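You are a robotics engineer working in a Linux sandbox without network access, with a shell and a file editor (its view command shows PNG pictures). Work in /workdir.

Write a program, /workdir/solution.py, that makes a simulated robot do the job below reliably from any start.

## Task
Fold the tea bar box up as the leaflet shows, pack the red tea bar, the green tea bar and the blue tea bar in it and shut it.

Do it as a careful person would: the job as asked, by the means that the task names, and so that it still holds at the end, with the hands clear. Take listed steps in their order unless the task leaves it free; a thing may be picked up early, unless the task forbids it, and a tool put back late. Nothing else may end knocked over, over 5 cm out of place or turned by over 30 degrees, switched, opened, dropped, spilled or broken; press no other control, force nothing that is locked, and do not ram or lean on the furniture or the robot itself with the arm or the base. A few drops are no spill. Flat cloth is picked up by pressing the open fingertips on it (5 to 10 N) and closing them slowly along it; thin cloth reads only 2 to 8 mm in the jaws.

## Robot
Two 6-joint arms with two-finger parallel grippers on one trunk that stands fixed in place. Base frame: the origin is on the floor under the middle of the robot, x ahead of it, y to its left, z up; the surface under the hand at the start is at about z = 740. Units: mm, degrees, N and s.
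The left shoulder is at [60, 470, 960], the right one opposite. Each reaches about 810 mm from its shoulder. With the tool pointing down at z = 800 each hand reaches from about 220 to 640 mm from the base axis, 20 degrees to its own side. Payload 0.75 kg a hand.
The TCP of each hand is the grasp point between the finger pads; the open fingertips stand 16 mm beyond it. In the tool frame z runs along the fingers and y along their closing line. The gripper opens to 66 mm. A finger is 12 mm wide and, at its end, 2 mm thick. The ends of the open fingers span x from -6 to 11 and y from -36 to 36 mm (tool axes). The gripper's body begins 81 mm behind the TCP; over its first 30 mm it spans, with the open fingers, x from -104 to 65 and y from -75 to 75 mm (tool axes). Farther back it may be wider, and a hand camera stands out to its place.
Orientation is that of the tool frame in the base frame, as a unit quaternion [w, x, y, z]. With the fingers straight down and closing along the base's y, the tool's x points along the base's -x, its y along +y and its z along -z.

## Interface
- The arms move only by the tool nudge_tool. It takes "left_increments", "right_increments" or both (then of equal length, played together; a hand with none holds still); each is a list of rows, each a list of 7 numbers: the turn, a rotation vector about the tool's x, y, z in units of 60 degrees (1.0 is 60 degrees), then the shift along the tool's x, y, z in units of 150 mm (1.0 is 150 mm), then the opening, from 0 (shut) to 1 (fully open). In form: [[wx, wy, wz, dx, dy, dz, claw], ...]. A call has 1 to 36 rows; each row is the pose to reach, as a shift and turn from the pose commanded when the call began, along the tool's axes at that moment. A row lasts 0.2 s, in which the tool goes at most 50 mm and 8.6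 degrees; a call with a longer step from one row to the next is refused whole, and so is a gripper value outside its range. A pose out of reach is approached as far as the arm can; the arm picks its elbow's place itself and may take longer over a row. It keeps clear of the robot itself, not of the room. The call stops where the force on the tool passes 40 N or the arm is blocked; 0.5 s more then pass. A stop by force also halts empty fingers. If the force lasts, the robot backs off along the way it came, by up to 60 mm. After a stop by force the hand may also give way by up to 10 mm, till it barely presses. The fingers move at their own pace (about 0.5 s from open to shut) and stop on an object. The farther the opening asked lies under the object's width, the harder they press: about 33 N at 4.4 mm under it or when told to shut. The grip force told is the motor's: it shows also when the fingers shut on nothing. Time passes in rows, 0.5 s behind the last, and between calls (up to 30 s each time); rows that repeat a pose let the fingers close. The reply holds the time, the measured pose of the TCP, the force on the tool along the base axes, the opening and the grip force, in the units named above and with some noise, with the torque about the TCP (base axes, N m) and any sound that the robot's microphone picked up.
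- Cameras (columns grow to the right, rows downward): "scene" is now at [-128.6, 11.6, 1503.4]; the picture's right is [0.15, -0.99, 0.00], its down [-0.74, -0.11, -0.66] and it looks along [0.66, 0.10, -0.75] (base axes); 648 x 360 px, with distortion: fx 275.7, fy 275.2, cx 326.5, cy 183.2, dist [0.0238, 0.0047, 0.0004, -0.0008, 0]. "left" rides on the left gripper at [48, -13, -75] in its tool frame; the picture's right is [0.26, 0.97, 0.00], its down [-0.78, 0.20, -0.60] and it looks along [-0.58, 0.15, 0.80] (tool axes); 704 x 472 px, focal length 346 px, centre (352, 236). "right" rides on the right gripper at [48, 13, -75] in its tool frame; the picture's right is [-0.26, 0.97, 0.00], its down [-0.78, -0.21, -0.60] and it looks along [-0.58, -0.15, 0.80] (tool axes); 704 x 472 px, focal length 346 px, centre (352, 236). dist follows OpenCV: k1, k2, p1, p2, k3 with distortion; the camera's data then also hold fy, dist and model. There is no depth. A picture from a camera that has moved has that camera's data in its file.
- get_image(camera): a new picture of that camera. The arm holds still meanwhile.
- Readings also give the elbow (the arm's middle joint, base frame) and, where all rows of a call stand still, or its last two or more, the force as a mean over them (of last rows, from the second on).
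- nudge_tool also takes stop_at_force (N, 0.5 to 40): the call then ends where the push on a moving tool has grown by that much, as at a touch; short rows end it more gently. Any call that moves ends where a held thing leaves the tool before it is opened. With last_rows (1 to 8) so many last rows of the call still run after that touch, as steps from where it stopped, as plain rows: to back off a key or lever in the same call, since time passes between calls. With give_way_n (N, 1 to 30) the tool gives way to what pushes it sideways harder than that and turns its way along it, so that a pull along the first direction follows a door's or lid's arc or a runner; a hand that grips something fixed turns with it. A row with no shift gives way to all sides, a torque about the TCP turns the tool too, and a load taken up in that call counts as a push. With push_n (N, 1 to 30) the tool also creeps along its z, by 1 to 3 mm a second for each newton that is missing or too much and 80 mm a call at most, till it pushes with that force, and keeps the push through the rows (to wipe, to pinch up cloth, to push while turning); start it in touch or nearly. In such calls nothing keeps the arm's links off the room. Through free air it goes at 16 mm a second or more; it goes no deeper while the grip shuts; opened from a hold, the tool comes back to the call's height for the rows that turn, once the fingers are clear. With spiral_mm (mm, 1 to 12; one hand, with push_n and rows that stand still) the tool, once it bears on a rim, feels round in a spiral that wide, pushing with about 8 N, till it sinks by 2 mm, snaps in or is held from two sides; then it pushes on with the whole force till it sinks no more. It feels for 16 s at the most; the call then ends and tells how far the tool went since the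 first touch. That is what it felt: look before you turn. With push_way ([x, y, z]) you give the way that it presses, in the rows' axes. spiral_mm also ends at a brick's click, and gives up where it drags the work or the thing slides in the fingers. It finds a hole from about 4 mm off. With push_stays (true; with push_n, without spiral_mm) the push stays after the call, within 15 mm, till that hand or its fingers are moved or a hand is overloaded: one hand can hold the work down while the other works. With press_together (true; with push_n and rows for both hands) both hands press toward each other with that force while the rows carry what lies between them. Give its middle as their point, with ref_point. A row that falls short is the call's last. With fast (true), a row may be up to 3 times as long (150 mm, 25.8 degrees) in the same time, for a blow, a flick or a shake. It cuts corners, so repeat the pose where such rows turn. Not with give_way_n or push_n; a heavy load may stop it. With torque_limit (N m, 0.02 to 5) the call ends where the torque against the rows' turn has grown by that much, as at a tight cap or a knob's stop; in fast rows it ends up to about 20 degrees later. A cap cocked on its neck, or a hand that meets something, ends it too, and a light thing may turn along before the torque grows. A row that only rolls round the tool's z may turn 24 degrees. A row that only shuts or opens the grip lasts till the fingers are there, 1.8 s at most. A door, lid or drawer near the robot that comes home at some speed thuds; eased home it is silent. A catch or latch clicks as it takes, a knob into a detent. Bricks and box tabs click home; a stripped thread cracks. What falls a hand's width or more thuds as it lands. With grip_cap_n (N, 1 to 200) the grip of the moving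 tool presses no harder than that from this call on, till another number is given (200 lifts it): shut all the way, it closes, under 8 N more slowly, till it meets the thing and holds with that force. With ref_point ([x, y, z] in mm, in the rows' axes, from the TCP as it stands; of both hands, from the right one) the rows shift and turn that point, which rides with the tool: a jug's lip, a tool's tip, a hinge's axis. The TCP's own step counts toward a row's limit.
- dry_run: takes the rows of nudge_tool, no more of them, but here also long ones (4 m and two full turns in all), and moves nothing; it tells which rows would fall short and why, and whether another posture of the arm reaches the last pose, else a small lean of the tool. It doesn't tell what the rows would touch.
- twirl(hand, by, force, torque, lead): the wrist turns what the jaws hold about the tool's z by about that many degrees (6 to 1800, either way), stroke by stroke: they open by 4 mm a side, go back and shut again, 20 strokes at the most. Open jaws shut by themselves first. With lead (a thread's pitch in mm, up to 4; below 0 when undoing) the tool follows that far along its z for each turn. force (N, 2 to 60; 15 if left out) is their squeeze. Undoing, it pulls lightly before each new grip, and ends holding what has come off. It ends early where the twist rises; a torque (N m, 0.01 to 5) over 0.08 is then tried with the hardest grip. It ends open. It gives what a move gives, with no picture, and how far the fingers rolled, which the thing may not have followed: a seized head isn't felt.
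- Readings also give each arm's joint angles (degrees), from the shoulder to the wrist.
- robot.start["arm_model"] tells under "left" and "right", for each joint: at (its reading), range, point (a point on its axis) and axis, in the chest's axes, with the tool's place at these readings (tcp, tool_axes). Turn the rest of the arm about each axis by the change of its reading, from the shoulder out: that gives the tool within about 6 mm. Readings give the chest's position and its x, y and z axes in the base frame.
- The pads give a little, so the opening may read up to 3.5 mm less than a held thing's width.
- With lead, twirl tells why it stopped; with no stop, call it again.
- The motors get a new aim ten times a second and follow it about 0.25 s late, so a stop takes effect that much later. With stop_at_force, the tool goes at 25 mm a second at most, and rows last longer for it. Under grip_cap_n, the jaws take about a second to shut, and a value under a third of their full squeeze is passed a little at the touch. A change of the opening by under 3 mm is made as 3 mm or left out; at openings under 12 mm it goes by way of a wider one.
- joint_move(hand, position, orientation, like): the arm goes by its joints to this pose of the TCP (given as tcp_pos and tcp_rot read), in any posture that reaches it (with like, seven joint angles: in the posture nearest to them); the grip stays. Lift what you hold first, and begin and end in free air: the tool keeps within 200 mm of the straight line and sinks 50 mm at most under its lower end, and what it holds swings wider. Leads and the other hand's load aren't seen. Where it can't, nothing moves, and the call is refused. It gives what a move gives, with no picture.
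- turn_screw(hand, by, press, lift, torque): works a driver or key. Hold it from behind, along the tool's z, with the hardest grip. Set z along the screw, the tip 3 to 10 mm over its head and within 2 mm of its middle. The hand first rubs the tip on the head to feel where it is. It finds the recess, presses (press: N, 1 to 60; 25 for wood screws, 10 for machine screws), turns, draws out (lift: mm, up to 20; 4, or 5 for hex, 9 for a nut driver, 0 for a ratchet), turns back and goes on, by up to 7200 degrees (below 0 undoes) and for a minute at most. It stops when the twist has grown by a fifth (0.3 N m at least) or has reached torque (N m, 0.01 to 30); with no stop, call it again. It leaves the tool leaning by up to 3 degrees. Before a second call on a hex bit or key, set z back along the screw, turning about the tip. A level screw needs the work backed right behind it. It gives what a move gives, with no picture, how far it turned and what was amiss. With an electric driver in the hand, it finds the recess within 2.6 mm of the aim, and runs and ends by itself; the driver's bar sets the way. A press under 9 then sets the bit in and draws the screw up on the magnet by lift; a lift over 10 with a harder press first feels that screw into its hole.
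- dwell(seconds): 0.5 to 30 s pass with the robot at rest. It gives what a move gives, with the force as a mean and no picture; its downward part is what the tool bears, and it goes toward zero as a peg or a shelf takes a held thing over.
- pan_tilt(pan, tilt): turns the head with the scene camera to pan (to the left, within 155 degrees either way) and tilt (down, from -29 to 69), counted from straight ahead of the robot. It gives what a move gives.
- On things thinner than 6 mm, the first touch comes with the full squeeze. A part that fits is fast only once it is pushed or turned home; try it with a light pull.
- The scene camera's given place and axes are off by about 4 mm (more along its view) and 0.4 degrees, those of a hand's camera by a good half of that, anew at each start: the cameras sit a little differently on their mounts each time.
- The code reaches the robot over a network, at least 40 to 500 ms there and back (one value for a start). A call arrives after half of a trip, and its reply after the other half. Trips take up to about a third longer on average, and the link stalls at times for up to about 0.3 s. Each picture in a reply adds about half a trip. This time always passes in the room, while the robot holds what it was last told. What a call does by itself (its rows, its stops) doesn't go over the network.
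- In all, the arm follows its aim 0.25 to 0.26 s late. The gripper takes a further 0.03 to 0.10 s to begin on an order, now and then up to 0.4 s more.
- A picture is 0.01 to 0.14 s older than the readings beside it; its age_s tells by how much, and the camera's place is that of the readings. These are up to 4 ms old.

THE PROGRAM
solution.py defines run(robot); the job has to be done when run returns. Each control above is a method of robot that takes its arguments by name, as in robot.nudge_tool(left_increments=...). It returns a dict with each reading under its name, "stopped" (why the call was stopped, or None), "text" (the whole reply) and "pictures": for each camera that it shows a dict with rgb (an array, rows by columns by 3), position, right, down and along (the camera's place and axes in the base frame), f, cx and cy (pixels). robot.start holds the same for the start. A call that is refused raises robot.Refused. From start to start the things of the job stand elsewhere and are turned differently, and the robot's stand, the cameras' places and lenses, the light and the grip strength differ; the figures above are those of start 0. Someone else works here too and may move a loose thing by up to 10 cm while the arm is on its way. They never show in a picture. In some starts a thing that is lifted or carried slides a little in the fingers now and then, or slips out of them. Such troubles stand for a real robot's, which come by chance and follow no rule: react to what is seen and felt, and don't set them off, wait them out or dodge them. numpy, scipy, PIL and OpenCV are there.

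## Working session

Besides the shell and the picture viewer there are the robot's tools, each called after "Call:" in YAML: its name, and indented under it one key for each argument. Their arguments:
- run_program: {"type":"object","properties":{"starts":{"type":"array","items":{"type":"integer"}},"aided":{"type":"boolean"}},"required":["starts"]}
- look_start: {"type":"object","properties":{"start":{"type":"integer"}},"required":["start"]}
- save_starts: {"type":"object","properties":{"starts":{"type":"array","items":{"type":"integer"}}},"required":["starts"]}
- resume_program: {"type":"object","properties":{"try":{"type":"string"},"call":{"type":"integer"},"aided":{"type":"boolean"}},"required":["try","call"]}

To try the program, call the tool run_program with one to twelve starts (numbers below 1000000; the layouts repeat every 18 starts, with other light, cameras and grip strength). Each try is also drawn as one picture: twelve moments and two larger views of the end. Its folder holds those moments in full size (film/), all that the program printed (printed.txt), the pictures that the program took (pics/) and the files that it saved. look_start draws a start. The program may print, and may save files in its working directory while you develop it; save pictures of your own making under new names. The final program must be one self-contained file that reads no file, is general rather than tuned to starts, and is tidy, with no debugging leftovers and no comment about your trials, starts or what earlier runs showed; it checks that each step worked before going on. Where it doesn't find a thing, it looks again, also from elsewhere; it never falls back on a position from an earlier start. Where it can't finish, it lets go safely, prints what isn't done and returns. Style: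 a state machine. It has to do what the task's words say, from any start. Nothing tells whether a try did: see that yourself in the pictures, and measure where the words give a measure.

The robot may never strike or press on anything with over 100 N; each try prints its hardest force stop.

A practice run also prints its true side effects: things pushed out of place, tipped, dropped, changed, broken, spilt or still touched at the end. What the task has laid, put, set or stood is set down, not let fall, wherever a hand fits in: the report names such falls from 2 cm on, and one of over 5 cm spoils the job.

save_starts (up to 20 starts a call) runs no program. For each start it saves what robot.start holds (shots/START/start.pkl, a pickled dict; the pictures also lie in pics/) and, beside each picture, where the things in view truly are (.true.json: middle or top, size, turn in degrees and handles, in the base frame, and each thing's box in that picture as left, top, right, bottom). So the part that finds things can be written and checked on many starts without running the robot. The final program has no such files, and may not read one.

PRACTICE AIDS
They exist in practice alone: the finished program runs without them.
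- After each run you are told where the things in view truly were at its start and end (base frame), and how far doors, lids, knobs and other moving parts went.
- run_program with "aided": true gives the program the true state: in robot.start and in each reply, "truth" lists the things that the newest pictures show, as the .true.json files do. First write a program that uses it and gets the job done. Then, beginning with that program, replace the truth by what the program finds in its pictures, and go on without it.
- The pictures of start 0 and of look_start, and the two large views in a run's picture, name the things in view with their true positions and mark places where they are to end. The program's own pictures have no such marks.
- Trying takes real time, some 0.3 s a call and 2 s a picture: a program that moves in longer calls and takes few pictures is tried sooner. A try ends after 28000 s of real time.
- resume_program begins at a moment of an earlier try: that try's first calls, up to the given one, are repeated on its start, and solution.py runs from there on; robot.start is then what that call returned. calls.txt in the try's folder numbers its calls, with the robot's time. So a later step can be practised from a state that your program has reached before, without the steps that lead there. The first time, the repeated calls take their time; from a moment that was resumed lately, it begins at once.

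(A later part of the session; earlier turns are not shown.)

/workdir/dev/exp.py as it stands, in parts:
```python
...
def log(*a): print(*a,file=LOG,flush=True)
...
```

View /tmp/m.png

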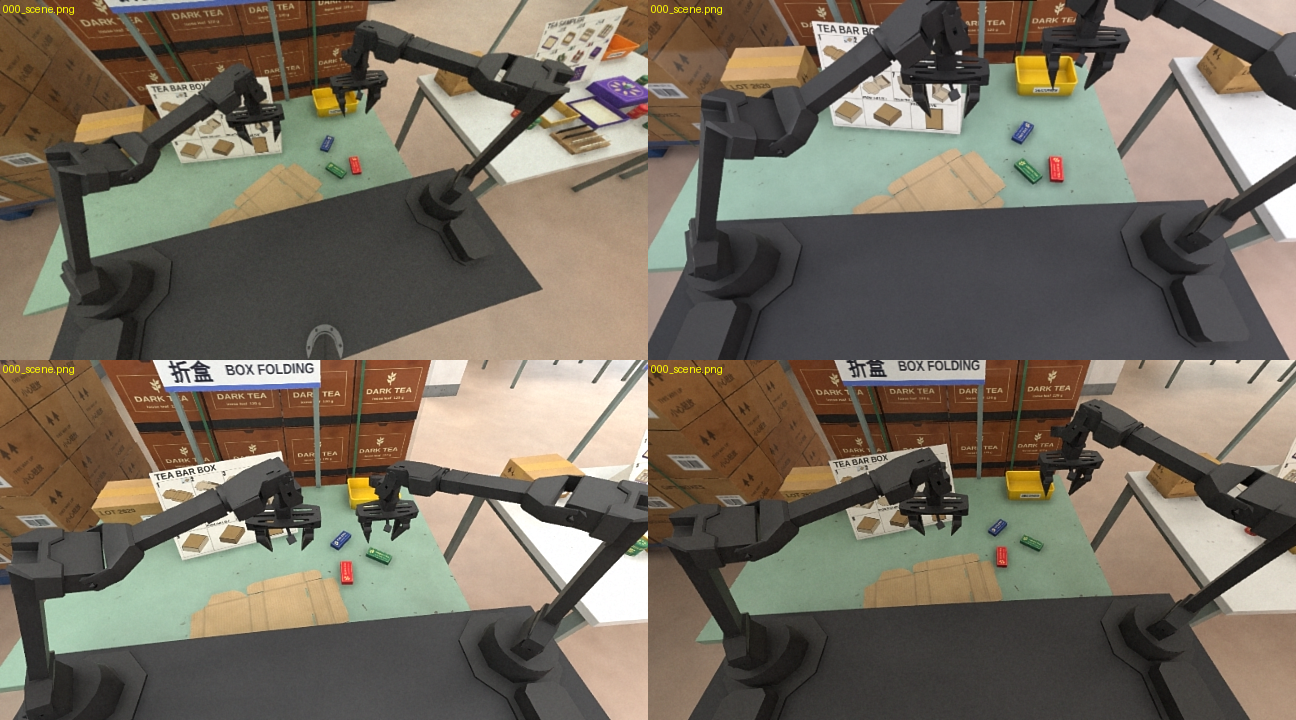

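```bash
cd /workdir; cat > /tmp/c.py <<'E'
import json,glob,pickle,os,cv2,numpy as np
np.set_printoptions(precision=2,suppress=True,linewidth=200)
def things(n,c='scene'):
    d=json.load(open(f'/workdir/shots/{n}/pics/000_{c}.true.json')); return d if isinstance(d,list) else d['things']
def proj(p,P):
    Q=(np.array(P,float)-p['position'])@np.array([p['right'],p['down'],p['along']]).T
    return cv2.projectPoints(Q.reshape(-1,1,3),np.zeros(3),np.zeros(3),np.array([[p['f'],0,p['cx']],[0,p.get('fy',p['f']),p['cy']],[0,0,1]]),np.array(p.get('dist',[0]*5),float))[0].reshape(-1,2)
for n in sorted(map(int,os.listdir('/workdir/shots')),key=lambda n:(n%18,n)):
    s=pickle.load(open(f'/workdir/shots/{n}/start.pkl','rb')); p=s['pictures']['scene']; T=things(n); im=p['rgb'].astype(float)+1
    b=[t for t in T if t['name']=='tea bar box']; bars=[t for t in T if t['name']=='tea bar']
    def col(P,r=2):
        u,v=proj(p,P)[0].astype(int); c=np.median(im[v-r:v+r+1,u-r:u+r+1].reshape(-1,3),0); return f"{np.log(c[0]/c[1]):5.2f} {np.log(c[1]/c[2]):5.2f} {c.mean():3.0f}"
    f=[t for t in T if t['name']=='tea bar box right side']
    print(n,n%18,b and (b[0]['centre'],b[0]['yaw']),'card',f and col(f[0]['centre']),'table',col([330,-350,740]),'plat',col([60,0,850]),[tuple(int(v) for v in t['centre'][:2]) for t in bars] if n%18 in(13,7,2,10) else '')
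E
python3 /tmp/c.py
```

```text
0 0 ([400.0, 58.0, 741.0], -9.0) card  0.14  0.29 162 table -0.18  0.14 154 plat -0.02 -0.02  66 
1 1 ([388.0, 113.0, 741.0], 14.0) card  0.20  0.29 187 table -0.08  0.18 172 plat  0.08  0.04  74 
2 2 ([389.0, 95.0, 741.0], -15.0) card  0.18  0.34 130 table -0.16  0.18 117 plat  0.00  0.02  52 [(337, -179), (648, -231), (455, -183)]
38 2 ([389.0, 95.0, 741.0], -15.0) card  0.13  0.28 164 table -0.19  0.11 154 plat -0.03 -0.02  66 [(337, -179), (648, -231), (455, -183)]
3 3 ([415.0, 97.0, 741.0], -14.0) card  0.17  0.34 171 table -0.15  0.18 154 plat  0.01  0.04  68 
57 3 ([415.0, 97.0, 741.0], -14.0) card  0.20  0.34 170 table -0.12  0.18 155 plat  0.04  0.03  67 
4 4 ([404.0, 11.0, 741.0], -6.0) card  0.14  0.29 145 table -0.18  0.12 136 plat -0.02 -0.03  59 
5 5 ([411.0, 59.0, 741.0], 30.0) card  0.10  0.17 191 table -0.17  0.08 178 plat -0.01 -0.05  79 
77 5 ([411.0, 59.0, 741.0], 30.0) card  0.17  0.25 190 table -0.15  0.11 185 plat  0.03 -0.04  80 
113 5 ([411.0, 59.0, 741.0], 30.0) card  0.17  0.32 139 table -0.15  0.15 135 plat  0.02  0.00  58 
6 6 ([389.0, 88.0, 741.0], 19.0) card  0.20  0.32 154 table -0.13  0.17 138 plat  0.05  0.00  63 
7 7 ([277.0, 56.0, 741.0], 9.0) card  0.16  0.29 189 table -0.14  0.14 176 plat  0.01  0.00  79 [(394, -139), (454, -264), (543, -140)]
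25 7 ([277.0, 56.0, 741.0], 9.0) card  0.19  0.36 136 table -0.14  0.19 130 plat  0.03  0.02  57 [(394, -139), (454, -264), (543, -140)]
8 8 ([472.0, 231.0, 741.0], 12.0) card  0.10  0.25 160 table -0.21  0.10 148 plat -0.06 -0.04  66 
9 9 ([405.0, 156.0, 741.0], -2.0) card  0.14  0.33 137 table -0.18  0.15 134 plat  0.00  0.00  60 
135 9 ([405.0, 156.0, 741.0], -2.0) card  0.11  0.18 163 table -0.21  0.03 149 plat -0.03 -0.11  68 
10 10 ([414.0, 146.0, 741.0], -15.0) card  0.14  0.27 142 table -0.18  0.12 127 plat -0.02 -0.05  55 [(336, -201), (610, -121), (450, -177)]
46 10 ([414.0, 146.0, 741.0], -15.0) card  0.16  0.30 155 table -0.16  0.16 136 plat  0.00  0.02  61 [(336, -201), (610, -121), (450, -177)]
64 10 ([414.0, 146.0, 741.0], -15.0) card  0.18  0.28 129 table -0.15  0.16 124 plat  0.02  0.00  57 [(336, -201), (610, -121), (450, -177)]
11 11 ([436.0, 105.0, 741.0], -10.0) card  0.17  0.29 162 table -0.15  0.14 149 plat  0.01  0.00  68 
12 12 ([347.0, 116.0, 741.0], -2.0) card  0.19  0.30 152 table -0.11  0.19 135 plat  0.08  0.04  59 
102 12 ([347.0, 116.0, 741.0], -2.0) card  0.19  0.29 167 table -0.14  0.14 152 plat  0.03  0.00  67 
13 13 ([267.0, 55.0, 741.0], 34.0) card  0.15  0.35 157 table -0.16  0.20 140 plat  0.00  0.05  62 [(339, -284), (337, -198), (488, -203)]
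31 13 ([267.0, 55.0, 741.0], 34.0) card  0.16  0.23 178 table -0.16  0.09 165 plat  0.00 -0.07  74 [(339, -284), (337, -198), (488, -203)]
14 14 ([354.0, 104.0, 741.0], 27.0) card  0.13  0.27 178 table -0.19  0.12 164 plat -0.04 -0.01  77 
15 15 ([292.0, 172.0, 741.0], 2.0) card  0.12  0.29 131 table -0.23  0.14 124 plat -0.04 -0.02  52 
16 16 ([370.0, 164.0, 741.0], 16.0) card  0.17  0.33 184 table -0.13  0.20 158 plat  0.03  0.08  78 
124 16 ([370.0, 164.0, 741.0], 16.0) card  0.17  0.30 156 table -0.15  0.15 140 plat  0.03  0.00  66 
17 17 ([327.0, 184.0, 741.0], 22.0) card  0.17  0.30 158 table -0.14  0.14 146 plat  0.02  0.00  65 
89 17 ([327.0, 184.0, 741.0], 22.0) card  0.15  0.25 169 table -0.16  0.10 154 plat  0.00 -0.04  72 
```

```bash
cd /workdir; ls; ls dev; wc -l dev/*.py; cat dev/motion.py
```

```text
__pycache__
dev
pics
runs
shots
solution.py
start0
b.sh
base.py
box.py
e1.py
e2.py
e3.py
exp.py
fake.py
flat.py
kin.py
l.py
l.sh
mont.py
motion.py
r.py
   32 dev/base.py
   64 dev/box.py
   82 dev/e1.py
  196 dev/e2.py
  289 dev/e3.py
   74 dev/exp.py
   53 dev/fake.py
   53 dev/flat.py
   30 dev/kin.py
   13 dev/l.py
   16 dev/mont.py
  327 dev/motion.py
    3 dev/r.py
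 1232 total
from collections import namedtuple

import cv2
import numpy as np
from scipy.ndimage import gaussian_filter1d, map_coordinates
from scipy.optimize import least_squares
from scipy.spatial.transform import Rotation

HANDS = ("left", "right")
TABLE_Z = 740.0
X, Y, Z = np.eye(3)
DOWN = np.diag([-1.0, 1.0, -1.0])
FULL_OPENING = 66.0
TIP = 16.0


class Trouble(Exception):
    """A step did not go as it should."""


# ------------------------------------------------------------------ poses

def vec(*v):
    return np.array(v, float)


def unit(v):
    v = np.asarray(v, float)
    return v / np.linalg.norm(v)


def sin(degrees):
    return np.sin(np.radians(degrees))


def cos(degrees):
    return np.cos(np.radians(degrees))


def turn(v):
    """Rotation matrix of a rotation vector given in degrees."""
    x, y, z = v
    a = (x * x + y * y + z * z) ** 0.5
    if a < 1e-10:
        return np.eye(3)
    k = np.array([[0, -z, y], [z, 0, -x], [-y, x, 0]]) / a
    return np.eye(3) + sin(a) * k + (1 - cos(a)) * k @ k


def turn_of(R):
    """Rotation vector, in degrees, of a rotation matrix."""
    return np.degrees(cv2.Rodrigues(np.ascontiguousarray(R))[0].ravel()) if np.trace(R) < 2.99 \
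        else np.degrees([R[2, 1] - R[1, 2], R[0, 2] - R[2, 0], R[1, 0] - R[0, 1]]) / 2


class Pose:
    """A rigid placement."""

    def __init__(self, p=(0, 0, 0), R=None):
        self.p = np.array(p, float)
        self.R = np.eye(3) if R is None else R

    def __matmul__(self, other):
        if isinstance(other, Pose):
            return Pose(self.p + self.R @ other.p, self.R @ other.R)
        return np.asarray(other, float) @ self.R.T + self.p

    def inverse(self):
        return Pose(-self.R.T @ self.p, self.R.T)

    def shifted(self, d):
        return Pose(self.p + d, self.R)


def tool_axes(along, closing):
    """Tool orientation with the fingers along one direction and the closing line nearest to another."""
    z = unit(along)
    y = unit(closing - z * np.dot(closing, z))
    return np.array([np.cross(y, z), y, z]).T


# ------------------------------------------------------------------ arms

Step = namedtuple("Step", "q way command opening")


class Arm:
    """Kinematics of one arm, with its calibration and its joints' sag and friction."""

    JOINTS = [0, 1, 3, 4, 5, 6]
    GIVE = np.array([0.5, 0.2, 0.25, 1.2, 0.35, 0.0])  # degrees per N m

    def __init__(self, start, hand):
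        self.hand = hand
        self.side = s = 1 if hand == "left" else -1
        self.range = np.array(start["arm_model"][hand]["range"])[self.JOINTS]
        self.points = np.array([[60, 470 * s, 912], [60, 470 * s, 960], [119.55, 470 * s, 1260],
                                [119.55, 470 * s, 1460], [119.55, 470 * s, 1560], [119.55, 470 * s, 1664.7]])
        self.axes = np.array([-s * Z, Y, Y, -s * Z, Y, -s * Z])
        self.tcp = vec(119.55, 470 * s, 1759.75)
        self.offset = np.zeros(6)
        self.mount = Pose()
        self.lag = np.zeros((2, 6))
        self.way = np.zeros(6)
        self.opening = FULL_OPENING
        self.push = np.zeros(3)
        self.strain = np.zeros(6)
        self.take_reading(start)
        self.aim = self.q.copy()
        self.command = self.forward(self.q)

    def forward(self, q, jacobian=False):
        R, t = np.eye(3), np.zeros(3)
        points, axes = np.empty((6, 3)), np.empty((6, 3))
        for i in range(6):
            points[i], axes[i] = R @ self.points[i] + t, R @ self.axes[i]
            R = R @ turn(self.axes[i] * q[i])
            t = points[i] - R @ self.points[i]
        pose = Pose(R @ self.tcp + t, R)
        if jacobian:
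            return pose, np.r_[np.radians(np.cross(axes, pose.p - points).T), axes.T]
        return pose

    def inverse(self, pose, near):
        """The joint angles for a pose that lie nearest to the given ones, or None if it is out of reach."""
        s, upper, fore, crook = self.side, np.hypot(59.55, 300), 300.0, np.degrees(np.arctan2(59.55, 300))
        x, y, z = pose.p - 199.75 * pose.R[:, 2] - self.points[1]
        bend = (x * x + y * y + z * z - upper ** 2 - fore ** 2) / (2 * upper * fore)
        if abs(bend) > 0.997:
            return None
        bend = np.degrees(np.arccos(bend))
        waist = np.degrees(np.arctan2(y, x))
        lean = np.degrees(np.arctan2(np.hypot(x, y), z) - np.arctan2(fore * sin(bend), upper + fore * cos(bend)))
        M = (turn(Z * waist) @ turn(Y * (lean + bend))).T @ pose.R
        best = None
        for flip in (1, -1):
            wrist = np.degrees([-s * np.arctan2(flip * M[1, 2], flip * M[0, 2]), flip * np.arccos(np.clip(M[2, 2], -1, 1)),
                                -s * np.arctan2(flip * M[2, 1], -flip * M[2, 0])])
            q = np.r_[-s * waist, lean - crook, bend + crook, wrist]
            if (q > self.range[:, 0] + 3).all() and (q < self.range[:, 1] - 3).all():
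                if best is None or abs(q - near).sum() < abs(best - near).sum():
                    best = q
        return best

    def take_reading(self, reply):
        w, x, y, z = reply[self.hand + "_tcp_rot"]
        read = Pose(reply[self.hand + "_tcp_pos"], Rotation.from_quat([x, y, z, w]).as_matrix())
        q = np.array(reply[self.hand + "_joint angles"])[self.JOINTS]
        now, J = self.forward(q, True)
        self.q = q + J[:3].T @ np.linalg.solve(J[:3] @ J[:3].T + 4 * np.eye(3), read.p - now.p)
        self.read = read
        self.force = np.array(reply[self.hand + "_force"])
        self.width = reply[self.hand + "_grip_width"]

    @property
    def pose(self):
        """Where the tool truly is."""
        return self.forward(self.q + self.offset)

    @property
    def target(self):
        """Where the tool is meant to be."""
        return self.forward(self.aim + self.offset)

    def expected_lag(self, q, way):
        """By how much the joints come to rest off their command after moving the given ways."""
        reach = np.hypot(*(self.forward(q).p - self.points[0])[:2]) / 550
        sag = vec(0, 1.22 * reach, 0.55, 0.05, 0.15, 0)
        band = vec(0.28, 0.76 * reach ** 0.5, 0.45, 0.15, 0.15, 0.25)
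        return sag - band * way + self.lag[0] * (1 - way) / 2 + self.lag[1] * (1 + way) / 2

    def learn_lag(self, before):
        """Corrects the expected lag by what was left over after a move through free air."""
        rest = self.q - self.aim
        for j in range(6):
            if (self.q[j] - before[j]) * self.way[j] > 0.1 and abs(rest[j]) < 1.5:
                self.lag[int(self.way[j] > 0), j] += (0.5 if j < 3 else 0.3) * rest[j]

    def command_for(self, q, way):
        """The pose to command so that the joints come to rest at q and the fingertips press with self.push."""
        pose, J = self.forward(q, True)
        torque = (np.degrees(J[:3].T @ self.push) + J[3:].T @ np.cross(TIP * pose.R[:, 2], self.push)) / 1000
        return self.forward(q - self.expected_lag(q, way) + self.GIVE * torque + self.strain)

    def steps(self, poses, openings, pushes=None):
        """The steps that take the tool through true poses."""
        q, way, steps, first = self.aim, self.way.copy(), [], None
        for pose, opening, self.push in zip(poses, openings, pushes or [self.push] * len(poses)):
            new = self.inverse(pose, q + self.offset)
            if new is None or abs(new - self.offset - q).max() > 60:
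                raise Trouble(f"the {self.hand} hand can't reach {np.round(pose.p)}")
            new -= self.offset
            way = np.where(abs(new - q) > 0.01, np.sign(new - q), way)
            if self.push[2] < -1:
                way = np.where(abs(new - q) > 0.03, way, 0) * [1, 0, 1, 1, 1, 1] + [0, 1, 0, 0, 0, 0]
            q = new
            first = first or Step(self.aim, way, self.command_for(self.aim, way), self.opening)
            steps.append(Step(q, way, self.command_for(q, way), float(opening)))
        return [first] + steps

    def row(self, step):
        move = self.command.inverse() @ step.command
        return [*(turn_of(move.R) / 60).tolist(), *(move.p / 150).tolist(), step.opening / FULL_OPENING]


def blend(a, b, t, pivot=0 * Z):
    """The pose at the share t of the way from a to b, with the tool point `pivot` going in a straight line."""
    R = turn(turn_of(b.R @ a.R.T) * t) @ a.R
    return Pose((a @ pivot) * (1 - t) + (b @ pivot) * t - R @ pivot, R)


def between(a, b, mm, degrees, pivot=0 * Z):
    """Evenly spaced poses from a to b, without a."""
    way = max(np.linalg.norm(b @ pivot - a @ pivot), np.linalg.norm(b.p - a.p))
    n = int(max(1, np.ceil(way / mm), np.ceil(np.linalg.norm(turn_of(b.R @ a.R.T)) / degrees)))
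    return [blend(a, b, k / n, pivot) for k in range(1, n + 1)]


class Mover:
    """Plays paths of true tool poses on the robot."""

    def __init__(self, robot):
        self.robot = robot
        self.reply = robot.start
        self.arms = {hand: Arm(robot.start, hand) for hand in HANDS}

    def note(self, reply):
        self.reply = reply
        for arm in self.arms.values():
            arm.take_reading(reply)

    def jump(self, hand, pose, like=None):
        """Goes to a pose by the joints, which also makes the commanded pose known."""
        arm = self.arms[hand]
        q = arm.inverse(pose, vec(45, 40, 60, 0, 70, 0) if like is None else like)
        if q is None:
            raise Trouble(f"the {hand} hand can't reach {np.round(pose.p)}")
        q -= arm.offset
        way = np.where(abs(q - arm.q) > 0.3, np.sign(q - arm.q), 0)
        command = arm.forward(q - arm.expected_lag(q, way))
        x, y, z, w = Rotation.from_matrix(command.R).as_quat()
        self.note(self.robot.joint_move(hand=hand, position=command.p.tolist(), orientation=[w, x, y, z],
                                        like=np.insert(q, 2, 0).tolist()))
        arm.aim, arm.way, arm.command = q, way, command

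    def within_limits(self, steps):
        """Splits the steps that are too long for one row."""
        fine = {hand: [] for hand in steps}
        last = {hand: self.arms[hand].command for hand in steps}
        for row in zip(*steps.values()):
            row = dict(zip(steps, row))
            parts = max(len(between(last[hand], step.command, 47, 8.2)) for hand, step in row.items())
            for hand, step in row.items():
                fine[hand] += [step._replace(command=blend(last[hand], step.command, k / parts))
                               for k in range(1, parts + 1)]
                last[hand] = step.command
        return fine

    def send(self, steps, **options):
        """Plays the steps of each hand, one a row; returns why it stopped, or None."""
        count = max(map(len, steps.values()))
        steps = self.within_limits({hand: path + path[-1:] * (count - len(path)) for hand, path in steps.items()})
        for first in range(0, max(map(len, steps.values())), 36):
            part = {hand: path[first:first + 36] for hand, path in steps.items()}
            rows = {hand + "_increments": [self.arms[hand].row(step) for step in part[hand]] for hand in part}
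            self.note(self.robot.nudge_tool(**rows, **options))
            stop = self.reply["stopped"] or ("out of reach" in self.reply["text"] and "out of reach") or None
            for hand in part:
                arm = self.arms[hand]
                arm.aim, arm.way, arm.command, arm.opening = part[hand][-1]
                if stop:
                    arm.aim, arm.way, arm.command = arm.q.copy(), np.zeros(6), arm.read
            if self.reply["stopped"]:
                self.restore([hand for hand in HANDS if hand not in part])
            if stop:
                return stop
        return None

    def restore(self, hands):
        """A stop makes both arms' commands equal to their readings: this sends the idle ones their aims again."""
        for hand in hands:
            arm, reply = self.arms[hand], self.reply
            arm.command = arm.read
            if arm.push.any():
                step = arm.steps([arm.target], [arm.opening])[-1]
                self.note(self.robot.nudge_tool(**{hand + "_increments": [arm.row(step)]}))
                arm.command, self.reply = step.command, reply

    def play(self, hand, poses, openings=None, pushes=None, free=False, **options):
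        """Plays one pose a row, with one opening for all rows or one for each."""
        arm, before = self.arms[hand], self.arms[hand].q
        openings = np.broadcast_to(arm.opening if openings is None else openings, len(poses))
        stop = self.send({hand: arm.steps(poses, openings, pushes)}, **options)
        if free and not stop:
            arm.learn_lag(before)
        return stop

    def settle(self, *hands, within=0.8):
        """Trims free hands onto their targets, joint by joint."""
        for _ in range(4):
            steps = {}
            for hand in hands:
                arm = self.arms[hand]
                if np.linalg.norm(arm.pose @ (TIP * Z) - arm.target @ (TIP * Z)) > within:
                    miss = arm.aim - arm.q
                    way = np.where(abs(miss) > [0.04, 0.04, 0.05, 0.12, 0.12, 0.3], np.sign(miss), 0)
                    steps[hand] = [Step(arm.aim, way, arm.command_for(arm.aim, way), arm.opening)]
            if not steps:
                return
            self.send(steps)
            for hand in steps:
                arm = self.arms[hand]
                for j in np.flatnonzero(arm.way):
                    arm.lag[int(arm.way[j] > 0), j] += 0.8 * np.clip(arm.q[j] - arm.aim[j], -0.5, 0.5)

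    def stiffen(self, hand, limit):
        """Makes up for what a load has bent the joints by, as long as the force stays under the limit."""
        arm = self.arms[hand]
        if np.linalg.norm(arm.force) < limit:
            arm.strain = arm.strain + 0.8 * np.clip(arm.aim - arm.q, -1.2, 1.2)

    def go(self, hand, *poses, mm=30, degrees=7, opening=None, **options):
        """Takes a hand through the poses on straight lines."""
        rows = [self.arms[hand].target]
        for pose in poses:
            rows += between(rows[-1], pose, mm, degrees, TIP * Z)
        return self.play(hand, rows[1:], opening, **options)
```

```bash
cd /workdir; cat dev/box.py; cat dev/exp.py; cat dev/b.sh; cat dev/r.py
```

```text
# ------------------------------------------------------------------ the box

CARD = 3.0
Panel = namedtuple("Panel", "parent hinge outward outline")


def mirrored(half):
    return half + [(-x, y) for x, y in half[::-1]]


def blank_panels():
    """The panels of the flat blank. x runs along the front wall, y from the front wall to the lid."""
    panels = {
        "base": Panel(None, None, None, mirrored([(86.5, -71.6), (86.5, 71.6)])),
        "front wall": Panel("base", (0, -71.6), -Y, mirrored([(87.5, -116.6), (87.5, -71.6)])),
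        "wall top": Panel("front wall", (0, -116.6), -Y, mirrored([(83.5, -123.4), (83.5, -116.6)])),
        "inner wall": Panel("wall top", (0, -123.4), -Y, mirrored(
            [(30, -165.5), (32, -168.5), (62, -168.5), (64, -165.5), (80.5, -165.5), (83.5, -123.4)])),
        "back wall": Panel("base", (0, 71.6), Y, mirrored([(86.5, 71.6), (86.5, 116.6)])),
        "lid": Panel("back wall", (0, 116.6), Y, mirrored([(82, 116.6), (82, 249.2)])),
        "flap": Panel("lid", (0, 249.2), Y, mirrored([(77.5, 249.2), (65, 286)])),
    }
    for side, s in (("near", -1), ("far", 1)):
        for name, parent, hinge, outward, outline in (
                (" side", "base", (86.5, 0), s * X, [(86.5, -68.2), (131.5, -68.2), (131.5, 68.2), (86.5, 68.2)]),
                (" front ear", side + " side", (109, -68.2), -Y,
                 [(89, -126), (120, -126), (130, -107), (130, -68.2), (89, -68.2)]),
                (" back ear", side + " side", (109, 68.2), Y,
                 [(89.6, 68.2), (130, 68.2), (130, 100), (120, 120.7), (89.6, 120.7)]),
                (" wing", "lid", (82, 183), s * X, [(82, 123.3), (89, 125), (96, 129.5), (103, 137), (111, 148),
                                                    (119, 163), (119, 229), (82, 243)])):
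            panels[side + name] = Panel(parent, (s * hinge[0], hinge[1]), outward, [(s * x, y) for x, y in outline][::s])
    return panels


PANELS = blank_panels()


class Box:
    """Where the box lies and how far each crease is folded."""

    def __init__(self, x, y, yaw):
        self.place = vec(x, y, yaw)
        self.angles = {name: 0.0 for name in PANELS if name != "base"}

    @property
    def pose(self):
        return Pose([*self.place[:2], TABLE_Z], turn(Z * self.place[2]))

    def panel_pose(self, name, angles=None):
        """Takes points of the flat blank to where this panel has them now."""
        if name == "base":
            return self.pose
        panel, angle = PANELS[name], {**self.angles, **(angles or {})}[name]
        R, hinge = turn(np.cross(panel.outward, Z) * angle), vec(*panel.hinge, CARD / 2)
        return self.panel_pose(panel.parent, angles) @ Pose(hinge - R @ hinge, R)

    def crease(self, name, along=0.0, angles=None):
        """The frame of a crease: x out along the unfolded panel, y along the crease, z to the box's inner face."""
        panel = PANELS[name]
        R = np.array([panel.outward, np.cross(Z, panel.outward), Z]).T
        return self.panel_pose(panel.parent, angles) @ Pose(vec(*panel.hinge, 0) + R[:, 1] * along, R)


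import pickle, json, os
np.set_printoptions(precision=1, suppress=True, linewidth=200)
PRECISE=()
LOG=open('log.txt','w')
def log(*a): print(*a,file=LOG,flush=True)
NM={'left side':'near side','right side':'far side','left front ear':'near front ear','right front ear':'far front ear','left back ear':'near back ear','right back ear':'far back ear','left lid wing':'near wing','right lid wing':'far wing','lid flap':'flap'}
def short(k): return ''.join(w[0] for w in k.split()).upper()+('ing' if 'wing' in k else '')
def truth(r): return {NM.get(n,n):t for t in r.get('truth',[]) for n in [t['name'].replace('tea bar box ','')]}
def true_box(r,box=None):
    T=truth(r); box=box or Box(0,0,0)
    for k in box.angles:
        if k in T: box.angles[k]=T[k]['now']
    K=[k for k in ('near side','far side','front wall','back wall') if k in T]
    if 'tea bar box' in T:
        b=T['tea bar box']; c=np.array(b['centre'],float)
        A=np.array([(0,0)]+[PANELS[k].hinge for k in K],float); B=np.array([c[:2]]+[T[k]['pivot'][:2] for k in K])
        ax=[np.degrees(np.arctan2(*T[k]['axis'][1::-1]))-np.degrees(np.arctan2(*np.cross(PANELS[k].outward,Z)[1::-1])) for k in K]
        ax=(np.array(ax)+180)%360-180
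        box.place=least_squares(lambda x:np.r_[((A@turn(Z*x[2])[:2,:2].T+x[:2])-B).ravel(),x[2]-b['yaw'],(x[2]-ax)],[c[0],c[1],b['yaw']]).x
    return box
def report(job,tag,hands=(),pic=None):
    m=job.mover; r=m.reply
    if pic:
        for c in pic.split(): r=m.robot.get_image(camera=c)
    T=truth(r); s=' '.join(f"{short(k)}={T[k]['now']:.{int(k in PRECISE)}f}" for k in PANELS if k in T and abs(T[k]['now'])>=(.2 if k in PRECISE else 2))
    b=T.get('tea bar box'); inv=job.box.pose.inverse()
    if b: s+=f" | box {inv@np.array(b['centre'])} yaw {b['yaw']-job.box.place[2]:.0f}"+(f" tilt {b['tilt']}" if b['tilt'] else '')
    for h in hands:
        a=m.arms[h]; s+=f" | {h[0]} tip {inv@(a.pose@(TIP*Z))} e {inv.R@(a.pose@(TIP*Z)-a.target@(TIP*Z))} F {inv.R@a.force} w {a.width}"
    extra=[l for l in m.reply['text'].split('\n') if any(k in l for k in('sound','short','hear','click','slip','left the'))]
    log(f"{m.reply['time']:.0f} #{getattr(m.robot,'n',0)} {tag}: {s}",m.reply['stopped'] or '',*extra)
OFF={0:([0.29,-0.02,0.13,-2.49,0.42,0.26],[1.41,0.54,-0.29,-3.03,-1.11,-1.43]),4:([0.52,0.13,-0.17,-0.58,-0.8,1.92],[0.76,0.18,-0.43,-0.29,-1.33,4.02])}
RANGE=[[-175.0, 175.0], [-104.0, 70.0], [0.0, 0.0], [2.0, 178.0], [-175.0, 175.0], [-105.0, 126.0], [-175.0, 175.0]]
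class Counted:
    def __init__(s,robot):
        s.r=robot; s.n=0; s.Refused=robot.Refused; s.start=dict(robot.start); s.start.setdefault('arm_model',{h:{'range':RANGE} for h in HANDS})
    def __getattr__(s,k):
        def f(**a):
            s.n+=1; r=getattr(s.r,k)(**a)
            if 'left_force' in r: print(s.n,k,[x for x in a if 'incr' in x] or a.get('hand',''),r['left_force'],r['right_force'],r['left_tcp_pos'],r['right_tcp_pos'],r['stopped'] or '')
            return r
        return f
from scipy.spatial import cKDTree
def _box(a,b,st=8):
    g=[np.linspace(a[i],b[i],int(abs(b[i]-a[i])/st)+2) for i in range(3)]; P=np.stack(np.meshgrid(*g),-1).reshape(-1,3)
    return P[((P==np.array(a))|(P==np.array(b))).any(1)]
_BODY=np.concatenate([_box([-32,-75,-100],[27,75,-77]),_box([-38,-20,-135],[15,20,-100]),_box([-104,-26,-125],[-70,26,-95]),_box([-70,-20,-137],[-38,20,-115]),_box([-35,-35,-215],[35,35,-135],12)])
def hand_points(arm,pose,w,q):
    F=[]
    for z in np.r_[16:-36:-4,-45,-55,-65,-75]:
        k=min(16-z,51); hw=6+k*.43 if z>-40 else 20; c=2.5*(1-k/51); i=w/2+.07*(16-z); o=w/2+2+.5*k
        F+=[(c+a*hw,s*y,z) for a in(-1,-.5,0,.5,1) for y in(i,(i+o)/2,o) for s in(1,-1)]
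    P=pose@np.concatenate([F,_BODY,_box([27,-13*arm.side-13,-90],[65,-13*arm.side+13,-66])])
    R=turn(arm.axes[0]*q[0])@turn(Y*q[1]); el=arm.points[1]+R@(arm.points[2]-arm.points[1]); wr=pose@(-199.75*Z)
    d=unit(wr-el); a=unit(np.cross(d,Z)); b=np.cross(d,a)
    C=[el+(wr-el)*t+32*(a*cos(k)+b*sin(k)) for t in np.linspace(0,1,15) for k in range(0,360,45)]
    return np.concatenate([P,C]),len(F)
CLEAR={}
_send=Mover.send
def send(self,steps,**o):
    n=max(map(len,steps.values())); worst=(999,999,999)
    for k in sorted({*range(0,n,2),n-1}):
        P={}
        for h,a in self.arms.items():
            st=steps[h][min(k,len(steps[h])-1)] if h in steps else Step(a.aim,0,0,a.opening)
            P[h]=hand_points(a,a.forward(st.q+a.offset),st.opening,st.q+a.offset)
        d=cKDTree(P['left'][0]).query(P['right'][0],distance_upper_bound=60)[0].min()
        B=np.concatenate([P[h][0][P[h][1]:] for h in steps])
        worst=np.minimum(worst,(d,B[:,2].min()-740,np.hypot(np.maximum(B[:,0]-165,0),np.maximum(B[:,2]-850,0)).min()))
    if worst[0]<18 or worst[1]<22 or worst[2]<15: log(f'   !! clearance hands {worst[0]:.0f} table {worst[1]:.0f} platform {worst[2]:.0f}')
    return _send(self,steps,**o)
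Mover.send=send
#!/bin/sh
cd /workdir; (cat dev/motion.py dev/box.py dev/exp.py; if [ -n "$1" ]; then python3 -c "import glob;print('STATE=',repr(open(glob.glob('runs/$1*/state$2.pkl')[0],'rb').read()))"; else echo STATE=None; fi; cat dev/e3.py dev/r.py) > solution.py; python3 -m py_compile solution.py
def run(robot):
    global PRECISE; PRECISE=('lid','back wall','flap')
    s=Job(robot,4); s.aside('right'); s.shut()
```

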